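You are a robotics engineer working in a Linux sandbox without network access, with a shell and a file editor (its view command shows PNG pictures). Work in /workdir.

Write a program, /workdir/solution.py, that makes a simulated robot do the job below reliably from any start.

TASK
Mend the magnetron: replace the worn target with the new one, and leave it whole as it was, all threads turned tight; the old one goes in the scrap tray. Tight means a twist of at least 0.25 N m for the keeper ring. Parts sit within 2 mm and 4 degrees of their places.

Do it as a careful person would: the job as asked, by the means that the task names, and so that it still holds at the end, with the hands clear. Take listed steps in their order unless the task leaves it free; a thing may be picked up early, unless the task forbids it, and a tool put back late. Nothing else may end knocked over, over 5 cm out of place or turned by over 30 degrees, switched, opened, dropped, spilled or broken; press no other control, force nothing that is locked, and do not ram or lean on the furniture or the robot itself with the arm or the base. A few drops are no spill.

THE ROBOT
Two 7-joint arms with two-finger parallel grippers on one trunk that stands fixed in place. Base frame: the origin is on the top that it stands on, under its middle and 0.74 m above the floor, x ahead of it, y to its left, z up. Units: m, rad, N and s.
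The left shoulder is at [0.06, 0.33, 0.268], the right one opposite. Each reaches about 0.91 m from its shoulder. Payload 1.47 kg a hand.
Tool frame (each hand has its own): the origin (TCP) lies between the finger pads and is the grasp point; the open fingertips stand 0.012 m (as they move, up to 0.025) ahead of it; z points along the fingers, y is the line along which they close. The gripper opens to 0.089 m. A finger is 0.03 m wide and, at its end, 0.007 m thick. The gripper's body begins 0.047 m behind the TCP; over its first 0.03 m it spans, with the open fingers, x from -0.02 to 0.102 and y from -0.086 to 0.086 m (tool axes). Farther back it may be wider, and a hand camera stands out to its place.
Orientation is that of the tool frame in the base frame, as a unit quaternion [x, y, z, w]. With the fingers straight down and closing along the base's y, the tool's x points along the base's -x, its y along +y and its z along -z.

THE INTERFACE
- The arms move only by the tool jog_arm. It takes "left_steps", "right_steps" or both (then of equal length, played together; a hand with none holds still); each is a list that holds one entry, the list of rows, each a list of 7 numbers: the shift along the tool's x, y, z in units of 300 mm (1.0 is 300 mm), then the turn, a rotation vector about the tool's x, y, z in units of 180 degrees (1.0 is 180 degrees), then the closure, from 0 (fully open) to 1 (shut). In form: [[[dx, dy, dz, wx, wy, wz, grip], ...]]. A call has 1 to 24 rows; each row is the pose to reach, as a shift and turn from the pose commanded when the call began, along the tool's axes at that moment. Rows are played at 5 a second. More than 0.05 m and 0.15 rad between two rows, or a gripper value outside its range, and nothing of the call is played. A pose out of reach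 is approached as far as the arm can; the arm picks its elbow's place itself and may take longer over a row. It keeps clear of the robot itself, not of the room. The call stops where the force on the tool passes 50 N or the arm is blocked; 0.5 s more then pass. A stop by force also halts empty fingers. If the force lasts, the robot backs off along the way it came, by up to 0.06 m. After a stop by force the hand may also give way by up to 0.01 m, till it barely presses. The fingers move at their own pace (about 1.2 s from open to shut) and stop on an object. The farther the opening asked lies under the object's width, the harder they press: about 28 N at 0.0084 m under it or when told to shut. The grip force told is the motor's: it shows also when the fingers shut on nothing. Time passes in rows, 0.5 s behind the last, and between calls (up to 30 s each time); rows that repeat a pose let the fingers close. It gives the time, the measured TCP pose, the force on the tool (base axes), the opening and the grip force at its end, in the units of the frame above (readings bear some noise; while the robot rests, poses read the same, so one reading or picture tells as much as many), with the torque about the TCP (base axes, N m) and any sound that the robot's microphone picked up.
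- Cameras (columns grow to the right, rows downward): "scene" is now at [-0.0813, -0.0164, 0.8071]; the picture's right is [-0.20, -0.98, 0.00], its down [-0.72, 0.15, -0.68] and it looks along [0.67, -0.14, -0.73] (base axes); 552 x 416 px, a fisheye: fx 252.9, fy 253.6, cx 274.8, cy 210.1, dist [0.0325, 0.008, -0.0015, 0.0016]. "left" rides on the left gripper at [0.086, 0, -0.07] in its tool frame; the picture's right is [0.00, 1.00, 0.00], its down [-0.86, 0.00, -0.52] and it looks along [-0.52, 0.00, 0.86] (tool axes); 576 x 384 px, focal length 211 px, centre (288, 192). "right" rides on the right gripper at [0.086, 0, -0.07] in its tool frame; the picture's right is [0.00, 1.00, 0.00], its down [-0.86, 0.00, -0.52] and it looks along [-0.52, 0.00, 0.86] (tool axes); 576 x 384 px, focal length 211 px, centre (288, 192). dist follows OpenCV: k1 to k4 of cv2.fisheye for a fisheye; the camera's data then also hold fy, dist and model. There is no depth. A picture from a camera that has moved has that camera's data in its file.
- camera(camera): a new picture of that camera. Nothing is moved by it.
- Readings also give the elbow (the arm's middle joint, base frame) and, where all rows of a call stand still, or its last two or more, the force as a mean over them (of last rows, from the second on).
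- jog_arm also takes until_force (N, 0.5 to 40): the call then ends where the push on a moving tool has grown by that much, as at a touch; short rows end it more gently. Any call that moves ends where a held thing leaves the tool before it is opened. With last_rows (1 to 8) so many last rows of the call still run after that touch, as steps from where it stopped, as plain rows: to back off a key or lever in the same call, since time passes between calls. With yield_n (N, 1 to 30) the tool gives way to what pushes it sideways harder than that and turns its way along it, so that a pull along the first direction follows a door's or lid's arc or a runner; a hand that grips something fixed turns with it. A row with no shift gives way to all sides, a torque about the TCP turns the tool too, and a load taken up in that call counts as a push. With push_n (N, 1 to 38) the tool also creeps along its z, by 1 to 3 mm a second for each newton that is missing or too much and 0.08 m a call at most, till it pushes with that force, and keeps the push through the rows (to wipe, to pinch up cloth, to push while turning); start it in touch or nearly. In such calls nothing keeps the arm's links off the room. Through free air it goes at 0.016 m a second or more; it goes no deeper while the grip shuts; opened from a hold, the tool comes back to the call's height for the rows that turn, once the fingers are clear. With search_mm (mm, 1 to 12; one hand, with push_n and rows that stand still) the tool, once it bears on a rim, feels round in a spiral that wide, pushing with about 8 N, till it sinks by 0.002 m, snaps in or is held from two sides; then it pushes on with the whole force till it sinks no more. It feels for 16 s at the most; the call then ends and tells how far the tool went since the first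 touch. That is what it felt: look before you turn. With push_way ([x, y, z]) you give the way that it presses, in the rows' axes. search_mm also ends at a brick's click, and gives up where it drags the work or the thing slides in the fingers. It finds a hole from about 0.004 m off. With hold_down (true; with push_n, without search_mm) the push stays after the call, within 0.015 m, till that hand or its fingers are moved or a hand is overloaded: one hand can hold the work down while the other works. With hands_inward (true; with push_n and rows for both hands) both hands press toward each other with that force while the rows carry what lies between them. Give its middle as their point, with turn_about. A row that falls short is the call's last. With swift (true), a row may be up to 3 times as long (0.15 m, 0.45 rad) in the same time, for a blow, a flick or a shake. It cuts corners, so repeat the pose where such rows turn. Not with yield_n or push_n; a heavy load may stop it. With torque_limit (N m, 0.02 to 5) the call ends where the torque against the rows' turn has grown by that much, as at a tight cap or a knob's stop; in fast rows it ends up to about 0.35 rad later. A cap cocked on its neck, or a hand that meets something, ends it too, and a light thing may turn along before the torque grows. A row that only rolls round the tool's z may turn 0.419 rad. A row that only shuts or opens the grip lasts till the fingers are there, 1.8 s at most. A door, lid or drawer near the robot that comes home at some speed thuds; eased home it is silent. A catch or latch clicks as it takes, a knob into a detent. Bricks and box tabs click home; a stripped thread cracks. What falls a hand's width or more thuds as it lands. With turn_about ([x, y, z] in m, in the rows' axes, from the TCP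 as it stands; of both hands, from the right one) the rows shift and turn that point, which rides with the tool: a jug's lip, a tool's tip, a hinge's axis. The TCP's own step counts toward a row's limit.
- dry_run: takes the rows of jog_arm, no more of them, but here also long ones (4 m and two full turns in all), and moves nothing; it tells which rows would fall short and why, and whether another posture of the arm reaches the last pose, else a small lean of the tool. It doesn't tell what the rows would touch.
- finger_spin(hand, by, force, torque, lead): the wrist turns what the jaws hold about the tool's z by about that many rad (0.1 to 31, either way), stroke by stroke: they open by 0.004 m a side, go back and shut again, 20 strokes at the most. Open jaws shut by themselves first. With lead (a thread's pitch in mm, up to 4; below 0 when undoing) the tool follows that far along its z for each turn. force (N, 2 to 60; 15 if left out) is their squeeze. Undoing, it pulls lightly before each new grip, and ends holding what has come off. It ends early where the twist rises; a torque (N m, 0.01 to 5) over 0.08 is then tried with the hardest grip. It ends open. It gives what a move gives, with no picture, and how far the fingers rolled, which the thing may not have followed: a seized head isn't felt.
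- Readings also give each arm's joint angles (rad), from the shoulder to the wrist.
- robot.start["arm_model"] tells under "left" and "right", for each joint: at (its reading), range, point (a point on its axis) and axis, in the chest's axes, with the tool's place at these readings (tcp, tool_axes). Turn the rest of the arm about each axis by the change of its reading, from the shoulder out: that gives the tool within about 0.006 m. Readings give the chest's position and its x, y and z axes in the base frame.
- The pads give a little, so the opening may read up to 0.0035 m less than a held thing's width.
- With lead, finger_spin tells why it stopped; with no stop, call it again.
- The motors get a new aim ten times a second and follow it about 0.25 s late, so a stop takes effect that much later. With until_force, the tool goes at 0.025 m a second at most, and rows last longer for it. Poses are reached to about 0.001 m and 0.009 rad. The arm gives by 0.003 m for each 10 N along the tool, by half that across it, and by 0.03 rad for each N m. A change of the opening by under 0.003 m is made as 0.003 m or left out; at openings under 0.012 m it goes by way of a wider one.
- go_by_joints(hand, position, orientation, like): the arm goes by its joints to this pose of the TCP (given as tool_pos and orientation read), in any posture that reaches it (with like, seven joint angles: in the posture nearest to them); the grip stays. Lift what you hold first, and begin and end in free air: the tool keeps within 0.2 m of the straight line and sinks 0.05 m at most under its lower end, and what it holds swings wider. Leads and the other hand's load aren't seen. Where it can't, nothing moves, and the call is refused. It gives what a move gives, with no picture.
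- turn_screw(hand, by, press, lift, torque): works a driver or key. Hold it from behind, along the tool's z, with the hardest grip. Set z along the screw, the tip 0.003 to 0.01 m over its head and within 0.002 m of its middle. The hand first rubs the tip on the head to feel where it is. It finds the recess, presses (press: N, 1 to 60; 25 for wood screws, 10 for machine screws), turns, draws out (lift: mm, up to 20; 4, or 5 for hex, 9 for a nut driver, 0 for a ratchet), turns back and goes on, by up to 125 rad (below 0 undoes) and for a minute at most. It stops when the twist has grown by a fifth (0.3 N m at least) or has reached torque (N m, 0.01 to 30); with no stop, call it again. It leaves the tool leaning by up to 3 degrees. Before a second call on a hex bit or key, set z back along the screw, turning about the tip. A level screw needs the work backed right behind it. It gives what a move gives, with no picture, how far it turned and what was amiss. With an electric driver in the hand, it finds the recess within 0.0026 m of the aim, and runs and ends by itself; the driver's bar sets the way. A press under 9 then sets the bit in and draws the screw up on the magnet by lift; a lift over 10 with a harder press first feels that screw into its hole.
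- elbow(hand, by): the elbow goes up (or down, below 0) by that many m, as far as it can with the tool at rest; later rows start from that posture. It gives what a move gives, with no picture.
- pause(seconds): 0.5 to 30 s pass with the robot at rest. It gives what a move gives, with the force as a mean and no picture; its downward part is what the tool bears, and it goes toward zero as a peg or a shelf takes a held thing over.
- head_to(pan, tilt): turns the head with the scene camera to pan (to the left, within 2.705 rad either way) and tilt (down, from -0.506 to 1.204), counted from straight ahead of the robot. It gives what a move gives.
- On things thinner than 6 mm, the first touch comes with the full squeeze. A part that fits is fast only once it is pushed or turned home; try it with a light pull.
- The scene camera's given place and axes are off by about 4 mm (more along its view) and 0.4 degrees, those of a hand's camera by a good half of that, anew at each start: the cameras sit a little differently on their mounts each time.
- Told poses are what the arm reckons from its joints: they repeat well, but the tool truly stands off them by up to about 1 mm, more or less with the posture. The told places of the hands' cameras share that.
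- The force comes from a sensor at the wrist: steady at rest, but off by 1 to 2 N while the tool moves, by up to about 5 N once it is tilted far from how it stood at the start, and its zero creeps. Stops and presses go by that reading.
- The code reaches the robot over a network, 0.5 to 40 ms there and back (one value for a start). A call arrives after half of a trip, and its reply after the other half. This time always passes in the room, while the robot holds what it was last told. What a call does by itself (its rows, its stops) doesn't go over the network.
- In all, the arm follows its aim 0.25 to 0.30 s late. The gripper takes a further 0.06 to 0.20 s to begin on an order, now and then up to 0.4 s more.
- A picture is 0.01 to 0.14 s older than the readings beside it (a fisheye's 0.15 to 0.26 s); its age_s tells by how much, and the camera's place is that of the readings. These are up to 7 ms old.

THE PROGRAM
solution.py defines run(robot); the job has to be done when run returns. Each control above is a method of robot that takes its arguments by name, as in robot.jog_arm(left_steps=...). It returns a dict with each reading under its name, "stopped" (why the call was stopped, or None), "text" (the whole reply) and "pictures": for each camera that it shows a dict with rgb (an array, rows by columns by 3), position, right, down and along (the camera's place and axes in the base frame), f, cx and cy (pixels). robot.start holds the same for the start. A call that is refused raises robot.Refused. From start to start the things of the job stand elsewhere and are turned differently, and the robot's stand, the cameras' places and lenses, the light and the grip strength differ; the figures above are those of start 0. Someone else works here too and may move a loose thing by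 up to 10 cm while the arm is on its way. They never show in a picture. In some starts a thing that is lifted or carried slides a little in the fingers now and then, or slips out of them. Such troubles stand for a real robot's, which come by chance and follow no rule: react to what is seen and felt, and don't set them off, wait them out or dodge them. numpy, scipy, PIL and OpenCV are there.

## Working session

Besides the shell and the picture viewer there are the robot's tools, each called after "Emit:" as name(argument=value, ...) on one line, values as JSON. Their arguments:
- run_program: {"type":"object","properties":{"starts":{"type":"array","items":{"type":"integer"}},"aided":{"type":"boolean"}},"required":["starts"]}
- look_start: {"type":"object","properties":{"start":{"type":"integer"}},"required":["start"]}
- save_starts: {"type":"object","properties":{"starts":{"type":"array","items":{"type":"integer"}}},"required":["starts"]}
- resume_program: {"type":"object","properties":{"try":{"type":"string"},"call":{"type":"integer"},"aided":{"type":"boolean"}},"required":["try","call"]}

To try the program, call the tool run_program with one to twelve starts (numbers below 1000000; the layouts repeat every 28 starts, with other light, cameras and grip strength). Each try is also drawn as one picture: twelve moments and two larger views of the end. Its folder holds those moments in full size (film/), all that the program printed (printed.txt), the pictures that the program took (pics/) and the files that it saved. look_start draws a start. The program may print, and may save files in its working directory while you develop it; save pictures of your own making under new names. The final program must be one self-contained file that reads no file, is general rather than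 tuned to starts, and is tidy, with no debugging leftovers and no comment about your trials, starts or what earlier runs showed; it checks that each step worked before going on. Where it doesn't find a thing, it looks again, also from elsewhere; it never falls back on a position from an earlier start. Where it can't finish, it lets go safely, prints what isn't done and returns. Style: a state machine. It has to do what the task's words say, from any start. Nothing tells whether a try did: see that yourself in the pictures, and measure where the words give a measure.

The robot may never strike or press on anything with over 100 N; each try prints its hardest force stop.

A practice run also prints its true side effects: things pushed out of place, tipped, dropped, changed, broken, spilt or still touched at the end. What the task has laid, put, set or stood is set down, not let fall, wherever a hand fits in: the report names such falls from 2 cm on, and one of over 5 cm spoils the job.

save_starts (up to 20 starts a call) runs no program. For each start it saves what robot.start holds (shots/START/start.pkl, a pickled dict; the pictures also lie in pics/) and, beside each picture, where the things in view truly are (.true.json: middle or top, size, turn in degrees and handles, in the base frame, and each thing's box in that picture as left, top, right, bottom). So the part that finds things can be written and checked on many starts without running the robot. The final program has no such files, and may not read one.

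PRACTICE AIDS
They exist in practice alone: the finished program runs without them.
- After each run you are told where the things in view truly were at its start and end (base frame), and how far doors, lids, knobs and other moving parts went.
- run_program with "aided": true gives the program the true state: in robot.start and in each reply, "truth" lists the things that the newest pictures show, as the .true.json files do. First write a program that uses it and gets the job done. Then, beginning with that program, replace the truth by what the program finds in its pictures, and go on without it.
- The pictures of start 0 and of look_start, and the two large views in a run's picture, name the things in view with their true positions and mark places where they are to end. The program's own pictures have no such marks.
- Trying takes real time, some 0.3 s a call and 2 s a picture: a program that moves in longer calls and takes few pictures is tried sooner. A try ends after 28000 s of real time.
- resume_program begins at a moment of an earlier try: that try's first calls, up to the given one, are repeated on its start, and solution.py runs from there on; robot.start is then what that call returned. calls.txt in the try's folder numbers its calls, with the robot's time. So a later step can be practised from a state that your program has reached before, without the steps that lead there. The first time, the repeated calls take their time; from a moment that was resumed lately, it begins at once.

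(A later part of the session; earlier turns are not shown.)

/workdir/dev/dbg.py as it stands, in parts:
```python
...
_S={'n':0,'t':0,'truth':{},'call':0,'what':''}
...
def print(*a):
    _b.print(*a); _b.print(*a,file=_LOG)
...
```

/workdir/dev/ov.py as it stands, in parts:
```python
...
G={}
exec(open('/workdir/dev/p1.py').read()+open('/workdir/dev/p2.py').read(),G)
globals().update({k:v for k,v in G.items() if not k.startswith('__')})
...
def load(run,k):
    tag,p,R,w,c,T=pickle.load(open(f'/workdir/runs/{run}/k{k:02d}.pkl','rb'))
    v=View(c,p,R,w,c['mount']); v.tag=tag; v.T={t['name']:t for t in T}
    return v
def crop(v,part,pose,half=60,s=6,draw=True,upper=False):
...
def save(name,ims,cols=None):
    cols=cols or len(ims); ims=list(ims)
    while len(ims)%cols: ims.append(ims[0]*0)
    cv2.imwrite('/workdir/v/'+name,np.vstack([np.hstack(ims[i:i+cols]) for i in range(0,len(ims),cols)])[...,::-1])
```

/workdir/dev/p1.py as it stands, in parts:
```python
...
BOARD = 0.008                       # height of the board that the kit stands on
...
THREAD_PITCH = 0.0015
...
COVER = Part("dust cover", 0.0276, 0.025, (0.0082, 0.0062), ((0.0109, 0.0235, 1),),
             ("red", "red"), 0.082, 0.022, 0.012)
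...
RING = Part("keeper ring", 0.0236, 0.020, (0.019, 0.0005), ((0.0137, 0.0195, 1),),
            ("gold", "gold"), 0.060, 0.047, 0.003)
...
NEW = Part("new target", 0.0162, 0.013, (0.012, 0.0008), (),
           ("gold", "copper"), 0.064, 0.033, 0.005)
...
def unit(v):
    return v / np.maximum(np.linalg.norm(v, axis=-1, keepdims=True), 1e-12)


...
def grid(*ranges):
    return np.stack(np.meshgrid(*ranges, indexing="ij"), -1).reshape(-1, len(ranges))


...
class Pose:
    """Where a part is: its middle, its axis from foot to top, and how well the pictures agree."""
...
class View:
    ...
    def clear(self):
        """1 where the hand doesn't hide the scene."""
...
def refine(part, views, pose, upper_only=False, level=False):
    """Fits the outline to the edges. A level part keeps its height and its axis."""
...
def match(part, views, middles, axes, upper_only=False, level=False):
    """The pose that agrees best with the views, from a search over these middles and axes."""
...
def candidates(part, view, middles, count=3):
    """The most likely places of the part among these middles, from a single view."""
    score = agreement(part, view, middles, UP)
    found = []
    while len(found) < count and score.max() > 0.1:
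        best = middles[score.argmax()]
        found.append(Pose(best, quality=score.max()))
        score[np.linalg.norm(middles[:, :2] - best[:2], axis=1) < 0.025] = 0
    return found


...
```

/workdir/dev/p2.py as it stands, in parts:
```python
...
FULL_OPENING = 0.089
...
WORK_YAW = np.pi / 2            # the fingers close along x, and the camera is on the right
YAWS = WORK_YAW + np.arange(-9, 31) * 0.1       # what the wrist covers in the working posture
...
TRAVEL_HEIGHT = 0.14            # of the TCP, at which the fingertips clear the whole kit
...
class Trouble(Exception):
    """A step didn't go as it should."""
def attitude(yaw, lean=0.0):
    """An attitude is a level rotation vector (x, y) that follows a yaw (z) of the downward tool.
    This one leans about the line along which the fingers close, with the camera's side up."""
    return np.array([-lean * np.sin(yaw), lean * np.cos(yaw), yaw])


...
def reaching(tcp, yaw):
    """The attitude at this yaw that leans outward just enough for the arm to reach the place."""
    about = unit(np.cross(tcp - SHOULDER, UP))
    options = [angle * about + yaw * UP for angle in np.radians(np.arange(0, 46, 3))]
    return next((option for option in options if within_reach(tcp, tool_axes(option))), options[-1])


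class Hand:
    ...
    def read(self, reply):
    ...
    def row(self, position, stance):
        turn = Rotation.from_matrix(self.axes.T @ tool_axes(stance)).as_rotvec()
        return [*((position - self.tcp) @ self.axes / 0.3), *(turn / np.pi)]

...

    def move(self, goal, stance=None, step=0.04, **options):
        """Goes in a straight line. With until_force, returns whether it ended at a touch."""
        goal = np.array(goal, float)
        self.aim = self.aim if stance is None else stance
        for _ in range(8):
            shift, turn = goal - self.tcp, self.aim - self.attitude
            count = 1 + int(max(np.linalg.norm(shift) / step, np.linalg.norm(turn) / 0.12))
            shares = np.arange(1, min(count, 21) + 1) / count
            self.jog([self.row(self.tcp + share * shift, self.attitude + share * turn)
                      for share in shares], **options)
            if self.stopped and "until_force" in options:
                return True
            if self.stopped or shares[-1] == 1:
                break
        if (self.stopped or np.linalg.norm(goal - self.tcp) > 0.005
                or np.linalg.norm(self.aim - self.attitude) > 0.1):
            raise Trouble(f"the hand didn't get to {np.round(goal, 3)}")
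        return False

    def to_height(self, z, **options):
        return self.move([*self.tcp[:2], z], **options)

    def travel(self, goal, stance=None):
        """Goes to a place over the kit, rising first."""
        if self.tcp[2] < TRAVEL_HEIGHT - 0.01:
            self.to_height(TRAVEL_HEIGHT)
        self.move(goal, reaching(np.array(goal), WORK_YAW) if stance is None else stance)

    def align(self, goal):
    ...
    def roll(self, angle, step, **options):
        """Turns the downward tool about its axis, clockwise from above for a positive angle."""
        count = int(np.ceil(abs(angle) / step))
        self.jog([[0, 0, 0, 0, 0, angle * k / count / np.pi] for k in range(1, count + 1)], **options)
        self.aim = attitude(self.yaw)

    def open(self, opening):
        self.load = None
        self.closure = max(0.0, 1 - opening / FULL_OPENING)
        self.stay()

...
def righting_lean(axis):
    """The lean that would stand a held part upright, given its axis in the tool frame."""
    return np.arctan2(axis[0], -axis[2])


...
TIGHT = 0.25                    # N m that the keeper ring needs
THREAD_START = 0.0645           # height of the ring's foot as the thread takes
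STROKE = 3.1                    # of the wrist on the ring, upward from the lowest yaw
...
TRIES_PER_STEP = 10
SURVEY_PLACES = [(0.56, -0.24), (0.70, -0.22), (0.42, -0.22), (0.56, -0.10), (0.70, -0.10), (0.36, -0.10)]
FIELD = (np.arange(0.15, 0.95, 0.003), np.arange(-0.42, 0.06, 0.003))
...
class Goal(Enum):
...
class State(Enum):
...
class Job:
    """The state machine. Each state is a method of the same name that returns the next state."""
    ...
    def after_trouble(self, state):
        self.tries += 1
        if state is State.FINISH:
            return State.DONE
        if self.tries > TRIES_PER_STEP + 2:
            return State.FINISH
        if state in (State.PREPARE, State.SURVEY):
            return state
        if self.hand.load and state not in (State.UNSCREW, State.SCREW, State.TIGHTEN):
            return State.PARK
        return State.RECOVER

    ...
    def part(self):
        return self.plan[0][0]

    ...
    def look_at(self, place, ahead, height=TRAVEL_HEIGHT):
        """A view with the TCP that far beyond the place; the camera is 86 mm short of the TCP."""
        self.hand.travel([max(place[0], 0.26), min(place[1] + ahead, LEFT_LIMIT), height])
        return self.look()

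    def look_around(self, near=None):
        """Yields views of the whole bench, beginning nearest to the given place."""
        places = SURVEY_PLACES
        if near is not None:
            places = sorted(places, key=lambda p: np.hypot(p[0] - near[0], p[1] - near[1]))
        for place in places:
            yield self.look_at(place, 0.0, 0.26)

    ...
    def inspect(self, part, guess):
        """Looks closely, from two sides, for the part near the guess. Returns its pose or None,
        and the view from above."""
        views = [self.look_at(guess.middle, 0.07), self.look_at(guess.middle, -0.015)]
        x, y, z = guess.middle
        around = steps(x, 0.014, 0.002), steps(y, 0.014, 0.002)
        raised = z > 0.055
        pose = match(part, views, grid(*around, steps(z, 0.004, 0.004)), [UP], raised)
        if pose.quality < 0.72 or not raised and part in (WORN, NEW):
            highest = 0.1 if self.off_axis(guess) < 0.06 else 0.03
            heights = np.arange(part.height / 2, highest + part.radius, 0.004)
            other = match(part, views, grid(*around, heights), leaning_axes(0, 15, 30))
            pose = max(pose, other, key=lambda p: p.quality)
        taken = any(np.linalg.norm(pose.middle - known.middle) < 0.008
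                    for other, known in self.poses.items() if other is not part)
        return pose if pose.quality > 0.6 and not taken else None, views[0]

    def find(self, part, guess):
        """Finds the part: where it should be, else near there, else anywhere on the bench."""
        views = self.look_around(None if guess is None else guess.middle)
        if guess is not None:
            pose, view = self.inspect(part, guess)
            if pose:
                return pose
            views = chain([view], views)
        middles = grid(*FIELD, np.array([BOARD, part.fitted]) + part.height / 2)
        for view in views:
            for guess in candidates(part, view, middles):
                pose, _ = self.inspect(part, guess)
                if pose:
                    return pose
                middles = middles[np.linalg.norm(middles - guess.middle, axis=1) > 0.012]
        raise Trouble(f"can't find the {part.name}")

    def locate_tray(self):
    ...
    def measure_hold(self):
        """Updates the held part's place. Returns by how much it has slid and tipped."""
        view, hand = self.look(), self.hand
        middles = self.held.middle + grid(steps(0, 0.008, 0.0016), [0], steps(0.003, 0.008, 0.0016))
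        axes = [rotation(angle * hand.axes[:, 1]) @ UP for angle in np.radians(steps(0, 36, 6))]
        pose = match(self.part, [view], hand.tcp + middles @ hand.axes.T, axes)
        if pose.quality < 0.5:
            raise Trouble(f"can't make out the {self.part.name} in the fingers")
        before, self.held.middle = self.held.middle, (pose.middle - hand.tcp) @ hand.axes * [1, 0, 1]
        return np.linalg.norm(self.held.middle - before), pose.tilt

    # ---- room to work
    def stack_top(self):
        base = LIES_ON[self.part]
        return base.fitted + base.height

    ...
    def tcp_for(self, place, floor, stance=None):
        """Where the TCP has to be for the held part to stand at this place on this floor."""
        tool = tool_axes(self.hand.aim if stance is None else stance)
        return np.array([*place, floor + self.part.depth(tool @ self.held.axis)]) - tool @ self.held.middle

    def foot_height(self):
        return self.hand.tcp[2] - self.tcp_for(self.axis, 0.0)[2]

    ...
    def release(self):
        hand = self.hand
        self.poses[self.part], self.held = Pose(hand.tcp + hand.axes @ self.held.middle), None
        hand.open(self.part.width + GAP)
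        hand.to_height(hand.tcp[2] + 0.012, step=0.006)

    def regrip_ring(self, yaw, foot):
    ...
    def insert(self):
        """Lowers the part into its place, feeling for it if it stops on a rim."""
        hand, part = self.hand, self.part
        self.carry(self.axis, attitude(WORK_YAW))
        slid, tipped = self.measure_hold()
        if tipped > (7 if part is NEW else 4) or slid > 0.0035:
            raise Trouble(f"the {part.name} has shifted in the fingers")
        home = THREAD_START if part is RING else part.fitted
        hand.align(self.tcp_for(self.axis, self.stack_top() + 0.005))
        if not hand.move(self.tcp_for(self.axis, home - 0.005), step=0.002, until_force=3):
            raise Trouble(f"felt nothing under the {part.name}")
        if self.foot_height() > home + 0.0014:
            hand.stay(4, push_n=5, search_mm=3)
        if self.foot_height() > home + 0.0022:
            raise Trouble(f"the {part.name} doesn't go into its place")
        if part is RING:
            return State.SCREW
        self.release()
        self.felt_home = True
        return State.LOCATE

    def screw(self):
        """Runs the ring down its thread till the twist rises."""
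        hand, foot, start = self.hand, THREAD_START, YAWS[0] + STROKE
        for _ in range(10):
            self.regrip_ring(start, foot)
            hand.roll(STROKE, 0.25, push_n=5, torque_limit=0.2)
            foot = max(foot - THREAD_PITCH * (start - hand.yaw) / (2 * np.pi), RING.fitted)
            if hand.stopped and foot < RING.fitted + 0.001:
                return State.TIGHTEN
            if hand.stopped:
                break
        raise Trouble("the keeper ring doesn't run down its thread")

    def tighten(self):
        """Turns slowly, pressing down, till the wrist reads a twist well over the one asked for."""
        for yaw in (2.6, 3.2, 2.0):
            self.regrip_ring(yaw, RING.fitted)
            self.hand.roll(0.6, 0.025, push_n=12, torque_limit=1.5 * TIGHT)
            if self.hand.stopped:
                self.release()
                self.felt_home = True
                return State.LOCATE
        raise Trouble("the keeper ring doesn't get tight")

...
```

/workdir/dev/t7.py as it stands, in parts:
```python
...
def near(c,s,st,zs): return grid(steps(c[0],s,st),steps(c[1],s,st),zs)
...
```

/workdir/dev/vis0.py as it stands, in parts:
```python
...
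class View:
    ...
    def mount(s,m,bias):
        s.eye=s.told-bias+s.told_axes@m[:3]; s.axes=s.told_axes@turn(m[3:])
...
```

```bash
cd /workdir && python3 - <<'EOF'
s=open('dev/p2.py').read()
def rep(a,b):
    global s
    assert s.count(a)==1,(s.count(a),a)
    s=s.replace(a,b)
rep('''        """Yields views of the whole bench, beginning nearest to the given place."""
        places = SURVEY_PLACES
        if near is not None:
            places = sorted(places, key=lambda p: np.hypot(p[0] - near[0], p[1] - near[1]))
        for place in places:
''','''        """Yields views of the whole bench, beginning over the given place."""
        places = SURVEY_PLACES
        if near is not None:
            places = sorted([near, *places], key=lambda p: np.hypot(p[0] - near[0], p[1] - near[1]))
        for place in places:
''')
rep('''        """Looks closely, from two sides, for the part near the guess. Returns its pose or None,
        and the view from above."""''','''        """Looks closely, from two sides, for the part near the guess. Returns its pose or None."""''')
rep("return pose if pose.quality > 0.6 and not taken else None, views[0]","return pose if pose.quality > 0.6 and not taken else None")
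rep('''        views = self.look_around(None if guess is None else guess.middle)
        if guess is not None:
            pose, view = self.inspect(part, guess)
            if pose:
                return pose
            views = chain([view], views)
        middles = grid(*FIELD, np.array([BOARD, part.fitted]) + part.height / 2)
        for view in views:
            for guess in candidates(part, view, middles):
                pose, _ = self.inspect(part, guess)
                if pose:
                    return pose
''','''        if guess and (pose := self.inspect(part, guess)):
            return pose
        middles = grid(*FIELD, np.array([BOARD, part.fitted]) + part.height / 2)
        for view in self.look_around(guess and guess.middle):
            for guess in candidates(part, view, middles):
                if pose := self.inspect(part, guess):
                    return pose
''')
rep('''        """Updates the held part's place. Returns by how much it has slid and tipped."""''',
'''        """Checks that the part is still held as it was gripped, and corrects for a small slide."""''')
rep('''        before, self.held.middle = self.held.middle, (pose.middle - hand.tcp) @ hand.axes * [1, 0, 1]
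        return np.linalg.norm(self.held.middle - before), pose.tilt
''','''        gripped = hand.tcp + hand.axes @ self.held.middle
        slide = pose.middle - gripped
        if pose.tilt > (7 if self.part is NEW else 4) or abs(slide[2]) > 0.002 or np.linalg.norm(slide) > 0.005:
            raise Trouble(f"the {self.part.name} has shifted in the fingers")
        pose = refine(self.part, [view], Pose(gripped + slide * [1, 1, 0]), level=True)
        self.held.middle[0] = (pose.middle - hand.tcp) @ hand.axes[:, 0]
''')
rep('''        slid, tipped = self.measure_hold()
        if tipped > (7 if part is NEW else 4) or slid > 0.0035:
            raise Trouble(f"the {part.name} has shifted in the fingers")
''','''        self.measure_hold()
''')
rep("if self.foot_height() > home + 0.0014:","if self.foot_height() > home + 0.001:")
rep("if self.foot_height() > home + 0.0022:","if self.foot_height() > home + 0.001:")
rep('''        """Runs the ring down its thread till the twist rises."""
        hand, foot, start = self.hand, THREAD_START, YAWS[0] + STROKE
        for _ in range(10):
            self.regrip_ring(start, foot)
            hand.roll(STROKE, 0.25, push_n=5, torque_limit=0.2)
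            foot = max(foot - THREAD_PITCH * (start - hand.yaw) / (2 * np.pi), RING.fitted)
            if hand.stopped and foot < RING.fitted + 0.001:
                return State.TIGHTEN
            if hand.stopped:
                break
        raise Trouble("the keeper ring doesn't run down its thread")
''','''        """Runs the ring down its thread, to a little short of its seat."""
        hand, foot, start = self.hand, THREAD_START, YAWS[0] + STROKE
        while foot > RING.fitted + 0.0002:
            self.regrip_ring(start, foot)
            angle = min(STROKE, (foot - RING.fitted) / THREAD_PITCH * 2 * np.pi - 0.4)
            hand.roll(angle, 0.25, push_n=5, torque_limit=0.2)
            foot -= THREAD_PITCH * (start - hand.yaw) / (2 * np.pi)
            if hand.stopped and foot < RING.fitted + 0.001:
                break
            if hand.stopped:
                raise Trouble("the keeper ring doesn't run down its thread")
        return State.TIGHTEN
''')
rep('''        """Turns slowly, pressing down, till the wrist reads a twist well over the one asked for."""
        for yaw in (2.6, 3.2, 2.0):
            self.regrip_ring(yaw, RING.fitted)
            self.hand.roll(0.6, 0.025, push_n=12, torque_limit=1.5 * TIGHT)
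            if self.hand.stopped:
                self.release()
                self.felt_home = True
                return State.LOCATE
''','''        """Turns in small steps till the wrist keeps reading a twist well over the one asked for."""
        hand = self.hand
        for grip in range(6):
            self.regrip_ring(2.8, RING.fitted)
            twists = [0.0]
            while hand.yaw > 1.6 and len(twists) < 40:
                hand.roll(0.04 if twists[-1] > 0.1 else 0.07, 0.07, **({"push_n": 6} if grip > 1 else {}))
                twists.append(hand.twist)
                if min(twists[-2:]) > 1.35 * TIGHT:
                    self.release()
                    self.felt_home = True
                    return State.LOCATE
''')
open('dev/p2.py','w').write(s)
s=open('dev/p1.py').read()
rep("score.max() > 0.1:","score.max() > 0.2:")
open('dev/p1.py','w').write(s)
EOF
cat > dev/e32.py <<'EOF'

import random
def _carry(self,place,stance):
    hand,floor=self.hand,self.stack_top()+0.016
    if self.goal is Goal.MAGNETRON and abs(righting_lean(self.held.axis))>0.02: return _oldcarry(self,place,stance)
    hand.to_height(self.tcp_for(place,floor)[2],step=0.012)
    rnd=random.Random(int(self.mount[3]*1e7)+len(self.plan))
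    d=rnd.uniform(0.012,0.06)
    if self.goal is Goal.MAGNETRON:
        way=unit(self.axis-hand.tcp[:2]); at=self.axis-d*way
    else:
        way=unit(place-self.axis); at=self.axis+d*way
    hand.move([*(at-0.04*way),hand.tcp[2]],attitude(WORK_YAW),step=0.02)
    p=hand.tcp.copy()
    rows=[[*map(float,hand.row(p+np.array([*way,0])*0.02*k,hand.aim)),1.0 if k<2 else 1-(self.part.width+0.004)/FULL_OPENING] for k in range(1,6)]
    hand.load=None; hand.closure=rows[-1][-1]; self.held=None
    hand.read(self.robot.jog_arm(right_steps=[rows]))
    hand.open(FULL_OPENING)
    _S['truth'].pop(self.part.name,None)
    self.look_at(at,0.0,0.26)
    T=_S['truth'].get(self.part.name)
    if T:
        self.look_at(T['centre'],0.07); self.look_at(T['centre'],-0.015); T=_S['truth'].get(self.part.name)
        self.poses[self.part]=Pose(np.array(T['centre']))
        print(f"DROP {self.part.name[:6]} d={d*1e3:.0f} k{_S['n']} at",np.round(np.array(T['centre'])-[*self.axis,0],3),'tilt',T['tilt'])
    else: print('DROP',self.part.name,'unseen')
    last=self.part is NEW
    self.plan.pop(0); self.tries=0
    if last: self.plan.clear(); self.tries=99
    raise Trouble('x')
_oldcarry=Job.carry
Job.carry=_carry
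EOF
cat dev/p1.py dev/p2.py dev/dbg.py dev/e32.py > solution.py
```

```text
(no output)
```

Emit:
run_program(starts=[2,6,7,8,11,13,15,16], aided=true)

```text
start 2: the program ran to its end; ended at 2335 s after 1912 calls; force stops 0; side effects: none; picture: runs/026_start2/film.png
truly, at the start (base frame, m): new target middle [0.708, -0.282, 0.015], turned -167.0 degrees; ground shield middle [0.51, -0.19, 0.065], turned 0.0 degrees; dust cover middle [0.51, -0.19, 0.095], turned 0.0 degrees; scrap top [0.708, -0.141, 0.012], turned -55.0 degrees; magnetron leaflet middle [0.458, 0.159, 0.133], turned 5.0 degrees; grey kit board middle [0.51, -0.13, 0.004], turned 0.0 degrees; magnetron middle [0.51, -0.19, 0.038], turned 0.0 degrees; scrap tray middle [0.708, -0.141, 0.022], turned -55.0 degrees
truly, at the end (base frame, m): new target middle [0.708, -0.282, 0.015], turned -167.0 degrees; ground shield middle [0.51, -0.19, 0.065], turned 0.0 degrees; dust cover middle [0.509, -0.19, 0.095], turned 0.0 degrees; scrap top [0.708, -0.141, 0.012], turned -55.0 degrees; scrap tray middle [0.708, -0.141, 0.022], turned -55.0 degrees; magnetron middle [0.51, -0.19, 0.038], turned 0.0 degrees; grey kit board middle [0.51, -0.13, 0.004], turned 0.0 degrees; magnetron leaflet middle [0.458, 0.159, 0.133], turned 5.0 degrees
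DROP dust c d=18 k20 at [-0.001 -0.     0.095] tilt 0
PARK: x
LOCATE: can't find the ground shield
LOCATE: can't find the ground shield
LOCATE: can't find the ground shield
LOCATE: can't find the ground shield
LOCATE: can't find the ground shield
LOCATE: can't find the ground shield
LOCATE: can't find the ground shield
LOCATE: can't find the ground shield
LOCATE: can't find the ground shield
LOCATE: can't find the ground shield
LOCATE: can't find the ground shield
LOCATE: can't find the ground shield
Not done: the ground shield is still to be put on the board.
Not done: the keeper ring is still to be put on the board.
Not done: the worn target is still to be put in the scrap tray.
Not done: the new target is still to be put on the magnetron.
Not done: the keeper ring is still to be put on the magnetron.
Not done: the ground shield is still to be put on the magnetron.
Not done: the dust cover is still to be put on the magnetron.

start 6: the program ran to its end; ended at 2398 s after 1915 calls; force stops 0; side effects: none; picture: runs/026_start6/film.png
truly, at the start (base frame, m): new target middle [0.633, -0.271, 0.015], turned -149.0 degrees; ground shield middle [0.51, -0.19, 0.065], turned 0.0 degrees; dust cover middle [0.51, -0.19, 0.095], turned 0.0 degrees; scrap top [0.665, -0.161, 0.012], turned 19.0 degrees; magnetron leaflet middle [0.583, 0.15, 0.133], turned 1.0 degrees; grey kit board middle [0.51, -0.13, 0.004], turned 0.0 degrees; magnetron middle [0.51, -0.19, 0.038], turned 0.0 degrees; scrap tray middle [0.665, -0.161, 0.022], turned 19.0 degrees
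truly, at the end (base frame, m): new target middle [0.633, -0.271, 0.015], turned -149.0 degrees; ground shield middle [0.51, -0.19, 0.065], turned 0.0 degrees; dust cover middle [0.51, -0.19, 0.095], turned 9.0 degrees; scrap top [0.665, -0.161, 0.012], turned 19.0 degrees; magnetron middle [0.51, -0.19, 0.038], turned 0.0 degrees; grey kit board middle [0.51, -0.13, 0.004], turned 0.0 degrees; scrap tray middle [0.665, -0.161, 0.022], turned 19.0 degrees; magnetron leaflet middle [0.583, 0.15, 0.133], turned 1.0 degrees
DROP dust c d=16 k20 at [-0.     0.001  0.095] tilt 0
PARK: x
LOCATE: can't find the ground shield
LOCATE: can't find the ground shield
LOCATE: can't find the ground shield
LOCATE: can't find the ground shield
LOCATE: can't find the ground shield
LOCATE: can't find the ground shield
LOCATE: can't find the ground shield
LOCATE: can't find the ground shield
LOCATE: can't find the ground shield
LOCATE: can't find the ground shield
LOCATE: can't find the ground shield
LOCATE: can't find the ground shield
Not done: the ground shield is still to be put on the board.
Not done: the keeper ring is still to be put on the board.
Not done: the worn target is still to be put in the scrap tray.
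Not done: the new target is still to be put on the magnetron.
Not done: the keeper ring is still to be put on the magnetron.
Not done: the ground shield is still to be put on the magnetron.
Not done: the dust cover is still to be put on the magnetron.

start 7: the program ran to its end; ended at 2144 s after 1640 calls; force stops 0; side effects: sh shield on the floor; picture: runs/026_start7/film.png
truly, at the start (base frame, m): new target middle [0.609, -0.211, 0.015], turned 112.0 degrees; ground shield middle [0.51, -0.19, 0.065], turned 0.0 degrees; dust cover middle [0.51, -0.19, 0.095], turned 0.0 degrees; scrap top [0.66, -0.11, 0.012], turned 0.0 degrees; magnetron leaflet middle [0.551, 0.171, 0.133], turned 8.0 degrees; magnetron middle [0.51, -0.19, 0.038], turned 0.0 degrees; grey kit board middle [0.51, -0.13, 0.004], turned 0.0 degrees; scrap tray middle [0.66, -0.11, 0.022], turned 0.0 degrees
truly, at the end (base frame, m): new target middle [0.609, -0.211, 0.015], turned 112.0 degrees; ground shield middle [-0.828, -2.063, -0.711], turned -110.0 degrees; dust cover middle [0.383, -0.094, 0.024], turned 5.0 degrees; keeper ring middle [0.51, -0.19, 0.07], turned 0.0 degrees; worn target middle [0.51, -0.19, 0.07], turned 0.0 degrees; scrap top [0.66, -0.11, 0.012], turned 0.0 degrees; magnetron middle [0.51, -0.19, 0.038], turned 0.0 degrees; grey kit board middle [0.51, -0.13, 0.004], turned 0.0 degrees; magnetron leaflet middle [0.551, 0.171, 0.133], turned 8.0 degrees; scrap tray middle [0.66, -0.11, 0.022], turned 0.0 degrees
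DROP dust c d=49 k20 at [-0.127  0.097  0.024] tilt 138
PARK: x
PARK: the hand didn't get to [ 0.26  -2.079  0.14 ]
LOCATE: can't find the ground shield
LOCATE: can't find the ground shield
LOCATE: can't find the ground shield
LOCATE: can't find the ground shield
LOCATE: can't find the ground shield
LOCATE: can't find the ground shield
LOCATE: can't find the ground shield
LOCATE: can't find the ground shield
LOCATE: can't find the ground shield
LOCATE: can't find the ground shield
Not done: the ground shield is still to be put on the board.
Not done: the keeper ring is still to be put on the board.
Not done: the worn target is still to be put in the scrap tray.
Not done: the new target is still to be put on the magnetron.
Not done: the keeper ring is still to be put on the magnetron.
Not done: the ground shield is still to be put on the magnetron.
Not done: the dust cover is still to be put on the magnetron.

start 8: the program ran to its end; ended at 2394 s after 1913 calls; force stops 0; side effects: none; picture: runs/026_start8/film.png
truly, at the start (base frame, m): new target middle [0.671, -0.272, 0.015], turned 102.0 degrees; ground shield middle [0.51, -0.19, 0.065], turned 0.0 degrees; dust cover middle [0.51, -0.19, 0.095], turned 0.0 degrees; scrap top [0.66, -0.11, 0.012], turned 0.0 degrees; magnetron leaflet middle [0.545, 0.184, 0.133], turned 10.0 degrees; grey kit board middle [0.51, -0.13, 0.004], turned 0.0 degrees; magnetron middle [0.51, -0.19, 0.038], turned 0.0 degrees; scrap tray middle [0.66, -0.11, 0.022], turned 0.0 degrees
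truly, at the end (base frame, m): new target middle [0.671, -0.272, 0.015], turned 102.0 degrees; ground shield middle [0.51, -0.19, 0.065], turned 0.0 degrees; dust cover middle [0.511, -0.19, 0.095], turned 5.0 degrees; scrap top [0.66, -0.11, 0.012], turned 0.0 degrees; scrap tray middle [0.66, -0.11, 0.022], turned 0.0 degrees; magnetron middle [0.51, -0.19, 0.038], turned 0.0 degrees; grey kit board middle [0.51, -0.13, 0.004], turned 0.0 degrees; magnetron leaflet middle [0.545, 0.184, 0.133], turned 10.0 degrees
DROP dust c d=20 k20 at [0.001 0.    0.095] tilt 0
PARK: x
LOCATE: can't find the ground shield
LOCATE: can't find the ground shield
LOCATE: can't find the ground shield
LOCATE: can't find the ground shield
LOCATE: can't find the ground shield
LOCATE: can't find the ground shield
LOCATE: can't find the ground shield
LOCATE: can't find the ground shield
LOCATE: can't find the ground shield
LOCATE: can't find the ground shield
LOCATE: can't find the ground shield
LOCATE: can't find the ground shield
Not done: the ground shield is still to be put on the board.
Not done: the keeper ring is still to be put on the board.
Not done: the worn target is still to be put in the scrap tray.
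Not done: the new target is still to be put on the magnetron.
Not done: the keeper ring is still to be put on the magnetron.
Not done: the ground shield is still to be put on the magnetron.
Not done: the dust cover is still to be put on the magnetron.

start 11: the program ran to its end; ended at 2055 s after 1640 calls; force stops 0; side effects: sh shield on the floor; picture: runs/026_start11/film.png
truly, at the start (base frame, m): new target middle [0.713, -0.217, 0.015], turned 150.0 degrees; ground shield middle [0.51, -0.19, 0.065], turned 0.0 degrees; dust cover middle [0.51, -0.19, 0.095], turned 0.0 degrees; scrap top [0.66, -0.11, 0.012], turned 0.0 degrees; magnetron leaflet middle [0.591, 0.147, 0.133], turned -3.0 degrees; grey kit board middle [0.51, -0.13, 0.004], turned 0.0 degrees; magnetron middle [0.51, -0.19, 0.038], turned 0.0 degrees; scrap tray middle [0.66, -0.11, 0.022], turned 0.0 degrees
truly, at the end (base frame, m): new target middle [0.713, -0.217, 0.015], turned 150.0 degrees; ground shield middle [0.577, -2.268, -0.712], turned -91.0 degrees; dust cover middle [0.438, -0.18, 0.021], turned -170.0 degrees; keeper ring middle [0.51, -0.19, 0.07], turned 0.0 degrees; worn target middle [0.51, -0.19, 0.07], turned 0.0 degrees; scrap top [0.66, -0.11, 0.012], turned 0.0 degrees; magnetron middle [0.51, -0.19, 0.038], turned 0.0 degrees; grey kit board middle [0.51, -0.13, 0.004], turned 0.0 degrees; scrap tray middle [0.66, -0.11, 0.022], turned 0.0 degrees; magnetron leaflet middle [0.591, 0.147, 0.133], turned -3.0 degrees
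DROP dust c d=57 k20 at [-0.073  0.011  0.021] tilt 180
PARK: x
PARK: the hand didn't get to [ 0.528 -1.285  0.14 ]
LOCATE: can't find the ground shield
LOCATE: can't find the ground shield
LOCATE: can't find the ground shield
LOCATE: can't find the ground shield
LOCATE: can't find the ground shield
LOCATE: can't find the ground shield
LOCATE: can't find the ground shield
LOCATE: can't find the ground shield
LOCATE: can't find the ground shield
LOCATE: can't find the ground shield
Not done: the ground shield is still to be put on the board.
Not done: the keeper ring is still to be put on the board.
Not done: the worn target is still to be put in the scrap tray.
Not done: the new target is still to be put on the magnetron.
Not done: the keeper ring is still to be put on the magnetron.
Not done: the ground shield is still to be put on the magnetron.
Not done: the dust cover is still to be put on the magnetron.

start 13: the program ran to its end; ended at 2428 s after 1916 calls; force stops 0; side effects: none; picture: runs/026_start13/film.png
truly, at the start (base frame, m): new target middle [0.682, -0.286, 0.015], turned 106.0 degrees; ground shield middle [0.51, -0.19, 0.065], turned 0.0 degrees; dust cover middle [0.51, -0.19, 0.095], turned 0.0 degrees; scrap top [0.66, -0.11, 0.012], turned 0.0 degrees; magnetron leaflet middle [0.545, 0.145, 0.133], turned 0.0 degrees; magnetron middle [0.51, -0.19, 0.038], turned 0.0 degrees; grey kit board middle [0.51, -0.13, 0.004], turned 0.0 degrees; scrap tray middle [0.66, -0.11, 0.022], turned 0.0 degrees
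truly, at the end (base frame, m): new target middle [0.682, -0.286, 0.015], turned 106.0 degrees; ground shield middle [0.51, -0.19, 0.065], turned 0.0 degrees; dust cover middle [0.507, -0.191, 0.099], turned 10.0 degrees; scrap top [0.66, -0.11, 0.012], turned 0.0 degrees; scrap tray middle [0.66, -0.11, 0.022], turned 0.0 degrees; magnetron middle [0.51, -0.19, 0.038], turned 0.0 degrees; grey kit board middle [0.51, -0.13, 0.004], turned 0.0 degrees; magnetron leaflet middle [0.545, 0.145, 0.133], turned 0.0 degrees
DROP dust c d=17 k20 at [-0.003 -0.001  0.099] tilt 9
PARK: x
LOCATE: can't find the ground shield
LOCATE: can't find the ground shield
LOCATE: can't find the ground shield
LOCATE: can't find the ground shield
LOCATE: can't find the ground shield
LOCATE: can't find the ground shield
LOCATE: can't find the ground shield
LOCATE: can't find the ground shield
LOCATE: can't find the ground shield
LOCATE: can't find the ground shield
LOCATE: can't find the ground shield
LOCATE: can't find the ground shield
Not done: the ground shield is still to be put on the board.
Not done: the keeper ring is still to be put on the board.
Not done: the worn target is still to be put in the scrap tray.
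Not done: the new target is still to be put on the magnetron.
Not done: the keeper ring is still to be put on the magnetron.
Not done: the ground shield is still to be put on the magnetron.
Not done: the dust cover is still to be put on the magnetron.

start 15: the program ran to its end; ended at 2366 s after 1915 calls; force stops 0; side effects: none; picture: runs/026_start15/film.png
truly, at the start (base frame, m): new target middle [0.658, -0.259, 0.015], turned -92.0 degrees; ground shield middle [0.51, -0.19, 0.065], turned 0.0 degrees; dust cover middle [0.51, -0.19, 0.095], turned 0.0 degrees; scrap top [0.654, -0.13, 0.012], turned -159.0 degrees; magnetron leaflet middle [0.41, 0.138, 0.133], turned 0.0 degrees; grey kit board middle [0.51, -0.13, 0.004], turned 0.0 degrees; magnetron middle [0.51, -0.19, 0.038], turned 0.0 degrees; scrap tray middle [0.654, -0.13, 0.022], turned -159.0 degrees
truly, at the end (base frame, m): new target middle [0.658, -0.259, 0.015], turned -92.0 degrees; ground shield middle [0.51, -0.19, 0.065], turned 0.0 degrees; dust cover middle [0.493, -0.19, 0.101], turned 0.0 degrees; scrap top [0.654, -0.13, 0.012], turned -159.0 degrees; magnetron leaflet middle [0.41, 0.138, 0.133], turned 0.0 degrees; scrap tray middle [0.654, -0.13, 0.022], turned -159.0 degrees; grey kit board middle [0.51, -0.13, 0.004], turned 0.0 degrees; magnetron middle [0.51, -0.19, 0.038], turned 0.0 degrees
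DROP dust c d=25 k20 at [-0.017 -0.     0.101] tilt 0
PARK: x
LOCATE: can't find the ground shield
LOCATE: can't find the ground shield
LOCATE: can't find the ground shield
LOCATE: can't find the ground shield
LOCATE: can't find the ground shield
LOCATE: can't find the ground shield
LOCATE: can't find the ground shield
LOCATE: can't find the ground shield
LOCATE: can't find the ground shield
LOCATE: can't find the ground shield
LOCATE: can't find the ground shield
LOCATE: can't find the ground shield
Not done: the ground shield is still to be put on the board.
Not done: the keeper ring is still to be put on the board.
Not done: the worn target is still to be put in the scrap tray.
Not done: the new target is still to be put on the magnetron.
Not done: the keeper ring is still to be put on the magnetron.
Not done: the ground shield is still to be put on the magnetron.
Not done: the dust cover is still to be put on the magnetron.

start 16: the program ran to its end; ended at 2196 s after 1784 calls; force stops 0; side effects: none; picture: runs/026_start16/film.png
truly, at the start (base frame, m): new target middle [0.674, -0.263, 0.015], turned 90.0 degrees; ground shield middle [0.56, -0.19, 0.065], turned 0.0 degrees; dust cover middle [0.56, -0.19, 0.095], turned 0.0 degrees; scrap top [0.71, -0.11, 0.012], turned 0.0 degrees; magnetron leaflet middle [0.617, 0.171, 0.133], turned 0.0 degrees; grey kit board middle [0.56, -0.13, 0.004], turned 0.0 degrees; magnetron middle [0.56, -0.19, 0.038], turned 0.0 degrees; scrap tray middle [0.71, -0.11, 0.022], turned 0.0 degrees
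truly, at the end (base frame, m): new target middle [0.674, -0.263, 0.015], turned 90.0 degrees; ground shield middle [0.56, -0.19, 0.065], turned 0.0 degrees; dust cover middle [0.54, -0.187, 0.101], turned 1.0 degrees; keeper ring middle [0.56, -0.19, 0.07], turned 0.0 degrees; worn target middle [0.56, -0.19, 0.07], turned 0.0 degrees; scrap top [0.71, -0.11, 0.012], turned 0.0 degrees; magnetron middle [0.56, -0.19, 0.038], turned 0.0 degrees; grey kit board middle [0.56, -0.13, 0.004], turned 0.0 degrees; scrap tray middle [0.71, -0.11, 0.022], turned 0.0 degrees; magnetron leaflet middle [0.617, 0.171, 0.133], turned 0.0 degrees
DROP dust c d=30 k20 at [-0.02   0.003  0.101] tilt 0
PARK: x
LOCATE: can't find the ground shield
LOCATE: can't find the ground shield
LOCATE: can't find the ground shield
LOCATE: can't find the ground shield
LOCATE: can't find the ground shield
LOCATE: can't find the ground shield
LOCATE: can't find the ground shield
LOCATE: can't find the ground shield
LOCATE: can't find the ground shield
LOCATE: the hand didn't get to [ 0.834 -0.245  0.14 ]
LOCATE: can't find the ground shield
LOCATE: can't find the ground shield
Not done: the ground shield is still to be put on the board.
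Not done: the keeper ring is still to be put on the board.
Not done: the worn target is still to be put in the scrap tray.
Not done: the new target is still to be put on the magnetron.
Not done: the keeper ring is still to be put on the magnetron.
Not done: the ground shield is still to be put on the magnetron.
Not done: the dust cover is still to be put on the magnetron.
```

```bash
cd /workdir && cat dev/p1.py dev/p2.py > solution.py && cat > dev/t22.py <<'EOF'
from ov import *
ims=[]
for run in ('026_start7','026_start11'):
    for k in (19,20):
        v=load(run,k); T=v.T.get('dust cover'); print(run,k,v.tag,T)
        ims.append(crop(v,COVER,Pose(np.array(T['centre'])),60,3,False))
save('a.png',ims,4)
EOF
cd dev && python3 t22.py
```

```text
026_start7 19 PARK dust cover {'name': 'dust cover', 'centre': [0.383, -0.094, 0.024], 'size': [0.056, 0.056, 0.025], 'yaw': 5.0, 'tilt': 138, 'foot_top_z': [-0.012, 0.059]}
026_start7 20 PARK dust cover {'name': 'dust cover', 'centre': [0.383, -0.094, 0.024], 'size': [0.056, 0.056, 0.025], 'yaw': 5.0, 'tilt': 138, 'foot_top_z': [-0.012, 0.059]}
026_start11 19 PARK dust cover {'name': 'dust cover', 'centre': [0.437, -0.179, 0.021], 'size': [0.056, 0.056, 0.025], 'yaw': -173.0, 'tilt': 180, 'foot_top_z': [0.008, 0.033]}
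026_start11 20 PARK dust cover {'name': 'dust cover', 'centre': [0.437, -0.179, 0.021], 'size': [0.056, 0.056, 0.025], 'yaw': -173.0, 'tilt': 180, 'foot_top_z': [0.008, 0.033]}
```

View /workdir/v/a.png

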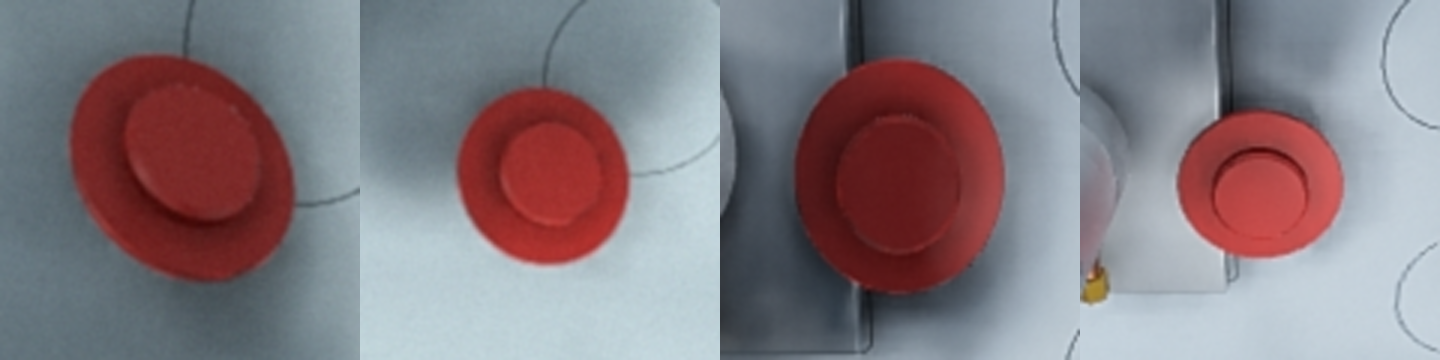

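```bash
cd /workdir && python3 - <<'EOF'
s=open('dev/p2.py').read()
def rep(a,b):
    global s
    assert s.count(a)==1,(s.count(a),a)
    s=s.replace(a,b)
rep('''    def move(self, goal, stance=None, step=0.04, **options):
        """Goes in a straight line. With until_force, returns whether it ended at a touch."""''',
'''    def move(self, goal, stance=None, step=0.04, exact=True, **options):
        """Goes in a straight line. With until_force, returns whether it ended at a touch."""''')
rep('''        if (self.stopped or np.linalg.norm(goal - self.tcp) > 0.005
                or np.linalg.norm(self.aim - self.attitude) > 0.1):
''','''        short = np.linalg.norm(goal - self.tcp) > 0.005 or np.linalg.norm(self.aim - self.attitude) > 0.1
        if exact and (self.stopped or short):
''')
rep('''        """Goes to a place over the kit, rising first."""
        if self.tcp[2] < TRAVEL_HEIGHT - 0.01:
            self.to_height(TRAVEL_HEIGHT)
        self.move(goal, reaching(np.array(goal), WORK_YAW) if stance is None else stance)
''','''        """Goes to a place over the kit, rising first; without an attitude, as near as it can."""
        if self.tcp[2] < TRAVEL_HEIGHT - 0.01:
            self.to_height(TRAVEL_HEIGHT)
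        if stance is None:
            self.move(goal, reaching(np.array(goal), WORK_YAW), exact=False)
        else:
            self.move(goal, stance)
''')
rep('''        raise Trouble(f"can't find the {part.name}")
''','''        self.tries += 3
        raise Trouble(f"can't find the {part.name}")
''')
rep("        if self.tries > TRIES_PER_STEP + 2:\n","        if self.tries > TRIES_PER_STEP + 2 * bool(self.hand.load):\n")
open('dev/p2.py','w').write(s)
EOF
cat > dev/sm.py <<'EOF'
import sys,re,glob
for f in sorted(glob.glob(f'/workdir/runs/{sys.argv[1]}_*/log.txt')):
    L=open(f).read().split('\n'); o=[]; state=''; tw=[]; srch=[]; feet=[]
    for i,l in enumerate(L):
        if l.startswith('@ ') and not l.startswith('@  '): state=' '.join(l.split()[1:3])
        if state.startswith('tighten') and 'jog1 c=1.00' in l: tw.append(float(re.search(r'M=\[.*?,.*?,(.*?)\]',l).group(1)))
        if 'search_mm' in l: srch.append(state.split()[1])
        if l.startswith('@   release') and state.startswith('insert'): feet.append(l.split()[3])
        if re.match(r'[A-Z_]+:',l):
            p=re.search(r'p=(\[.*?\])',L[i-1]); o.append('   '+l[:70]+' '+state.split()[-1]+' '+(p.group(1) if p else ''))
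            if 'left the' in l:
                nxt=[m for m in L[i:] if m.startswith('@   k') and 'err' in m and l.split()[3] in m][:1]
                o.append('      '+(nxt[0].split('|')[1] if nxt else ''))
    print(f.split('/')[-2],'search',srch,'feet',*feet,'twist',len(tw),tw[-5:]); 
    for x in o: print(x)
EOF
cat dev/p1.py dev/p2.py dev/dbg.py > solution.py
```

```text
(no output)
```

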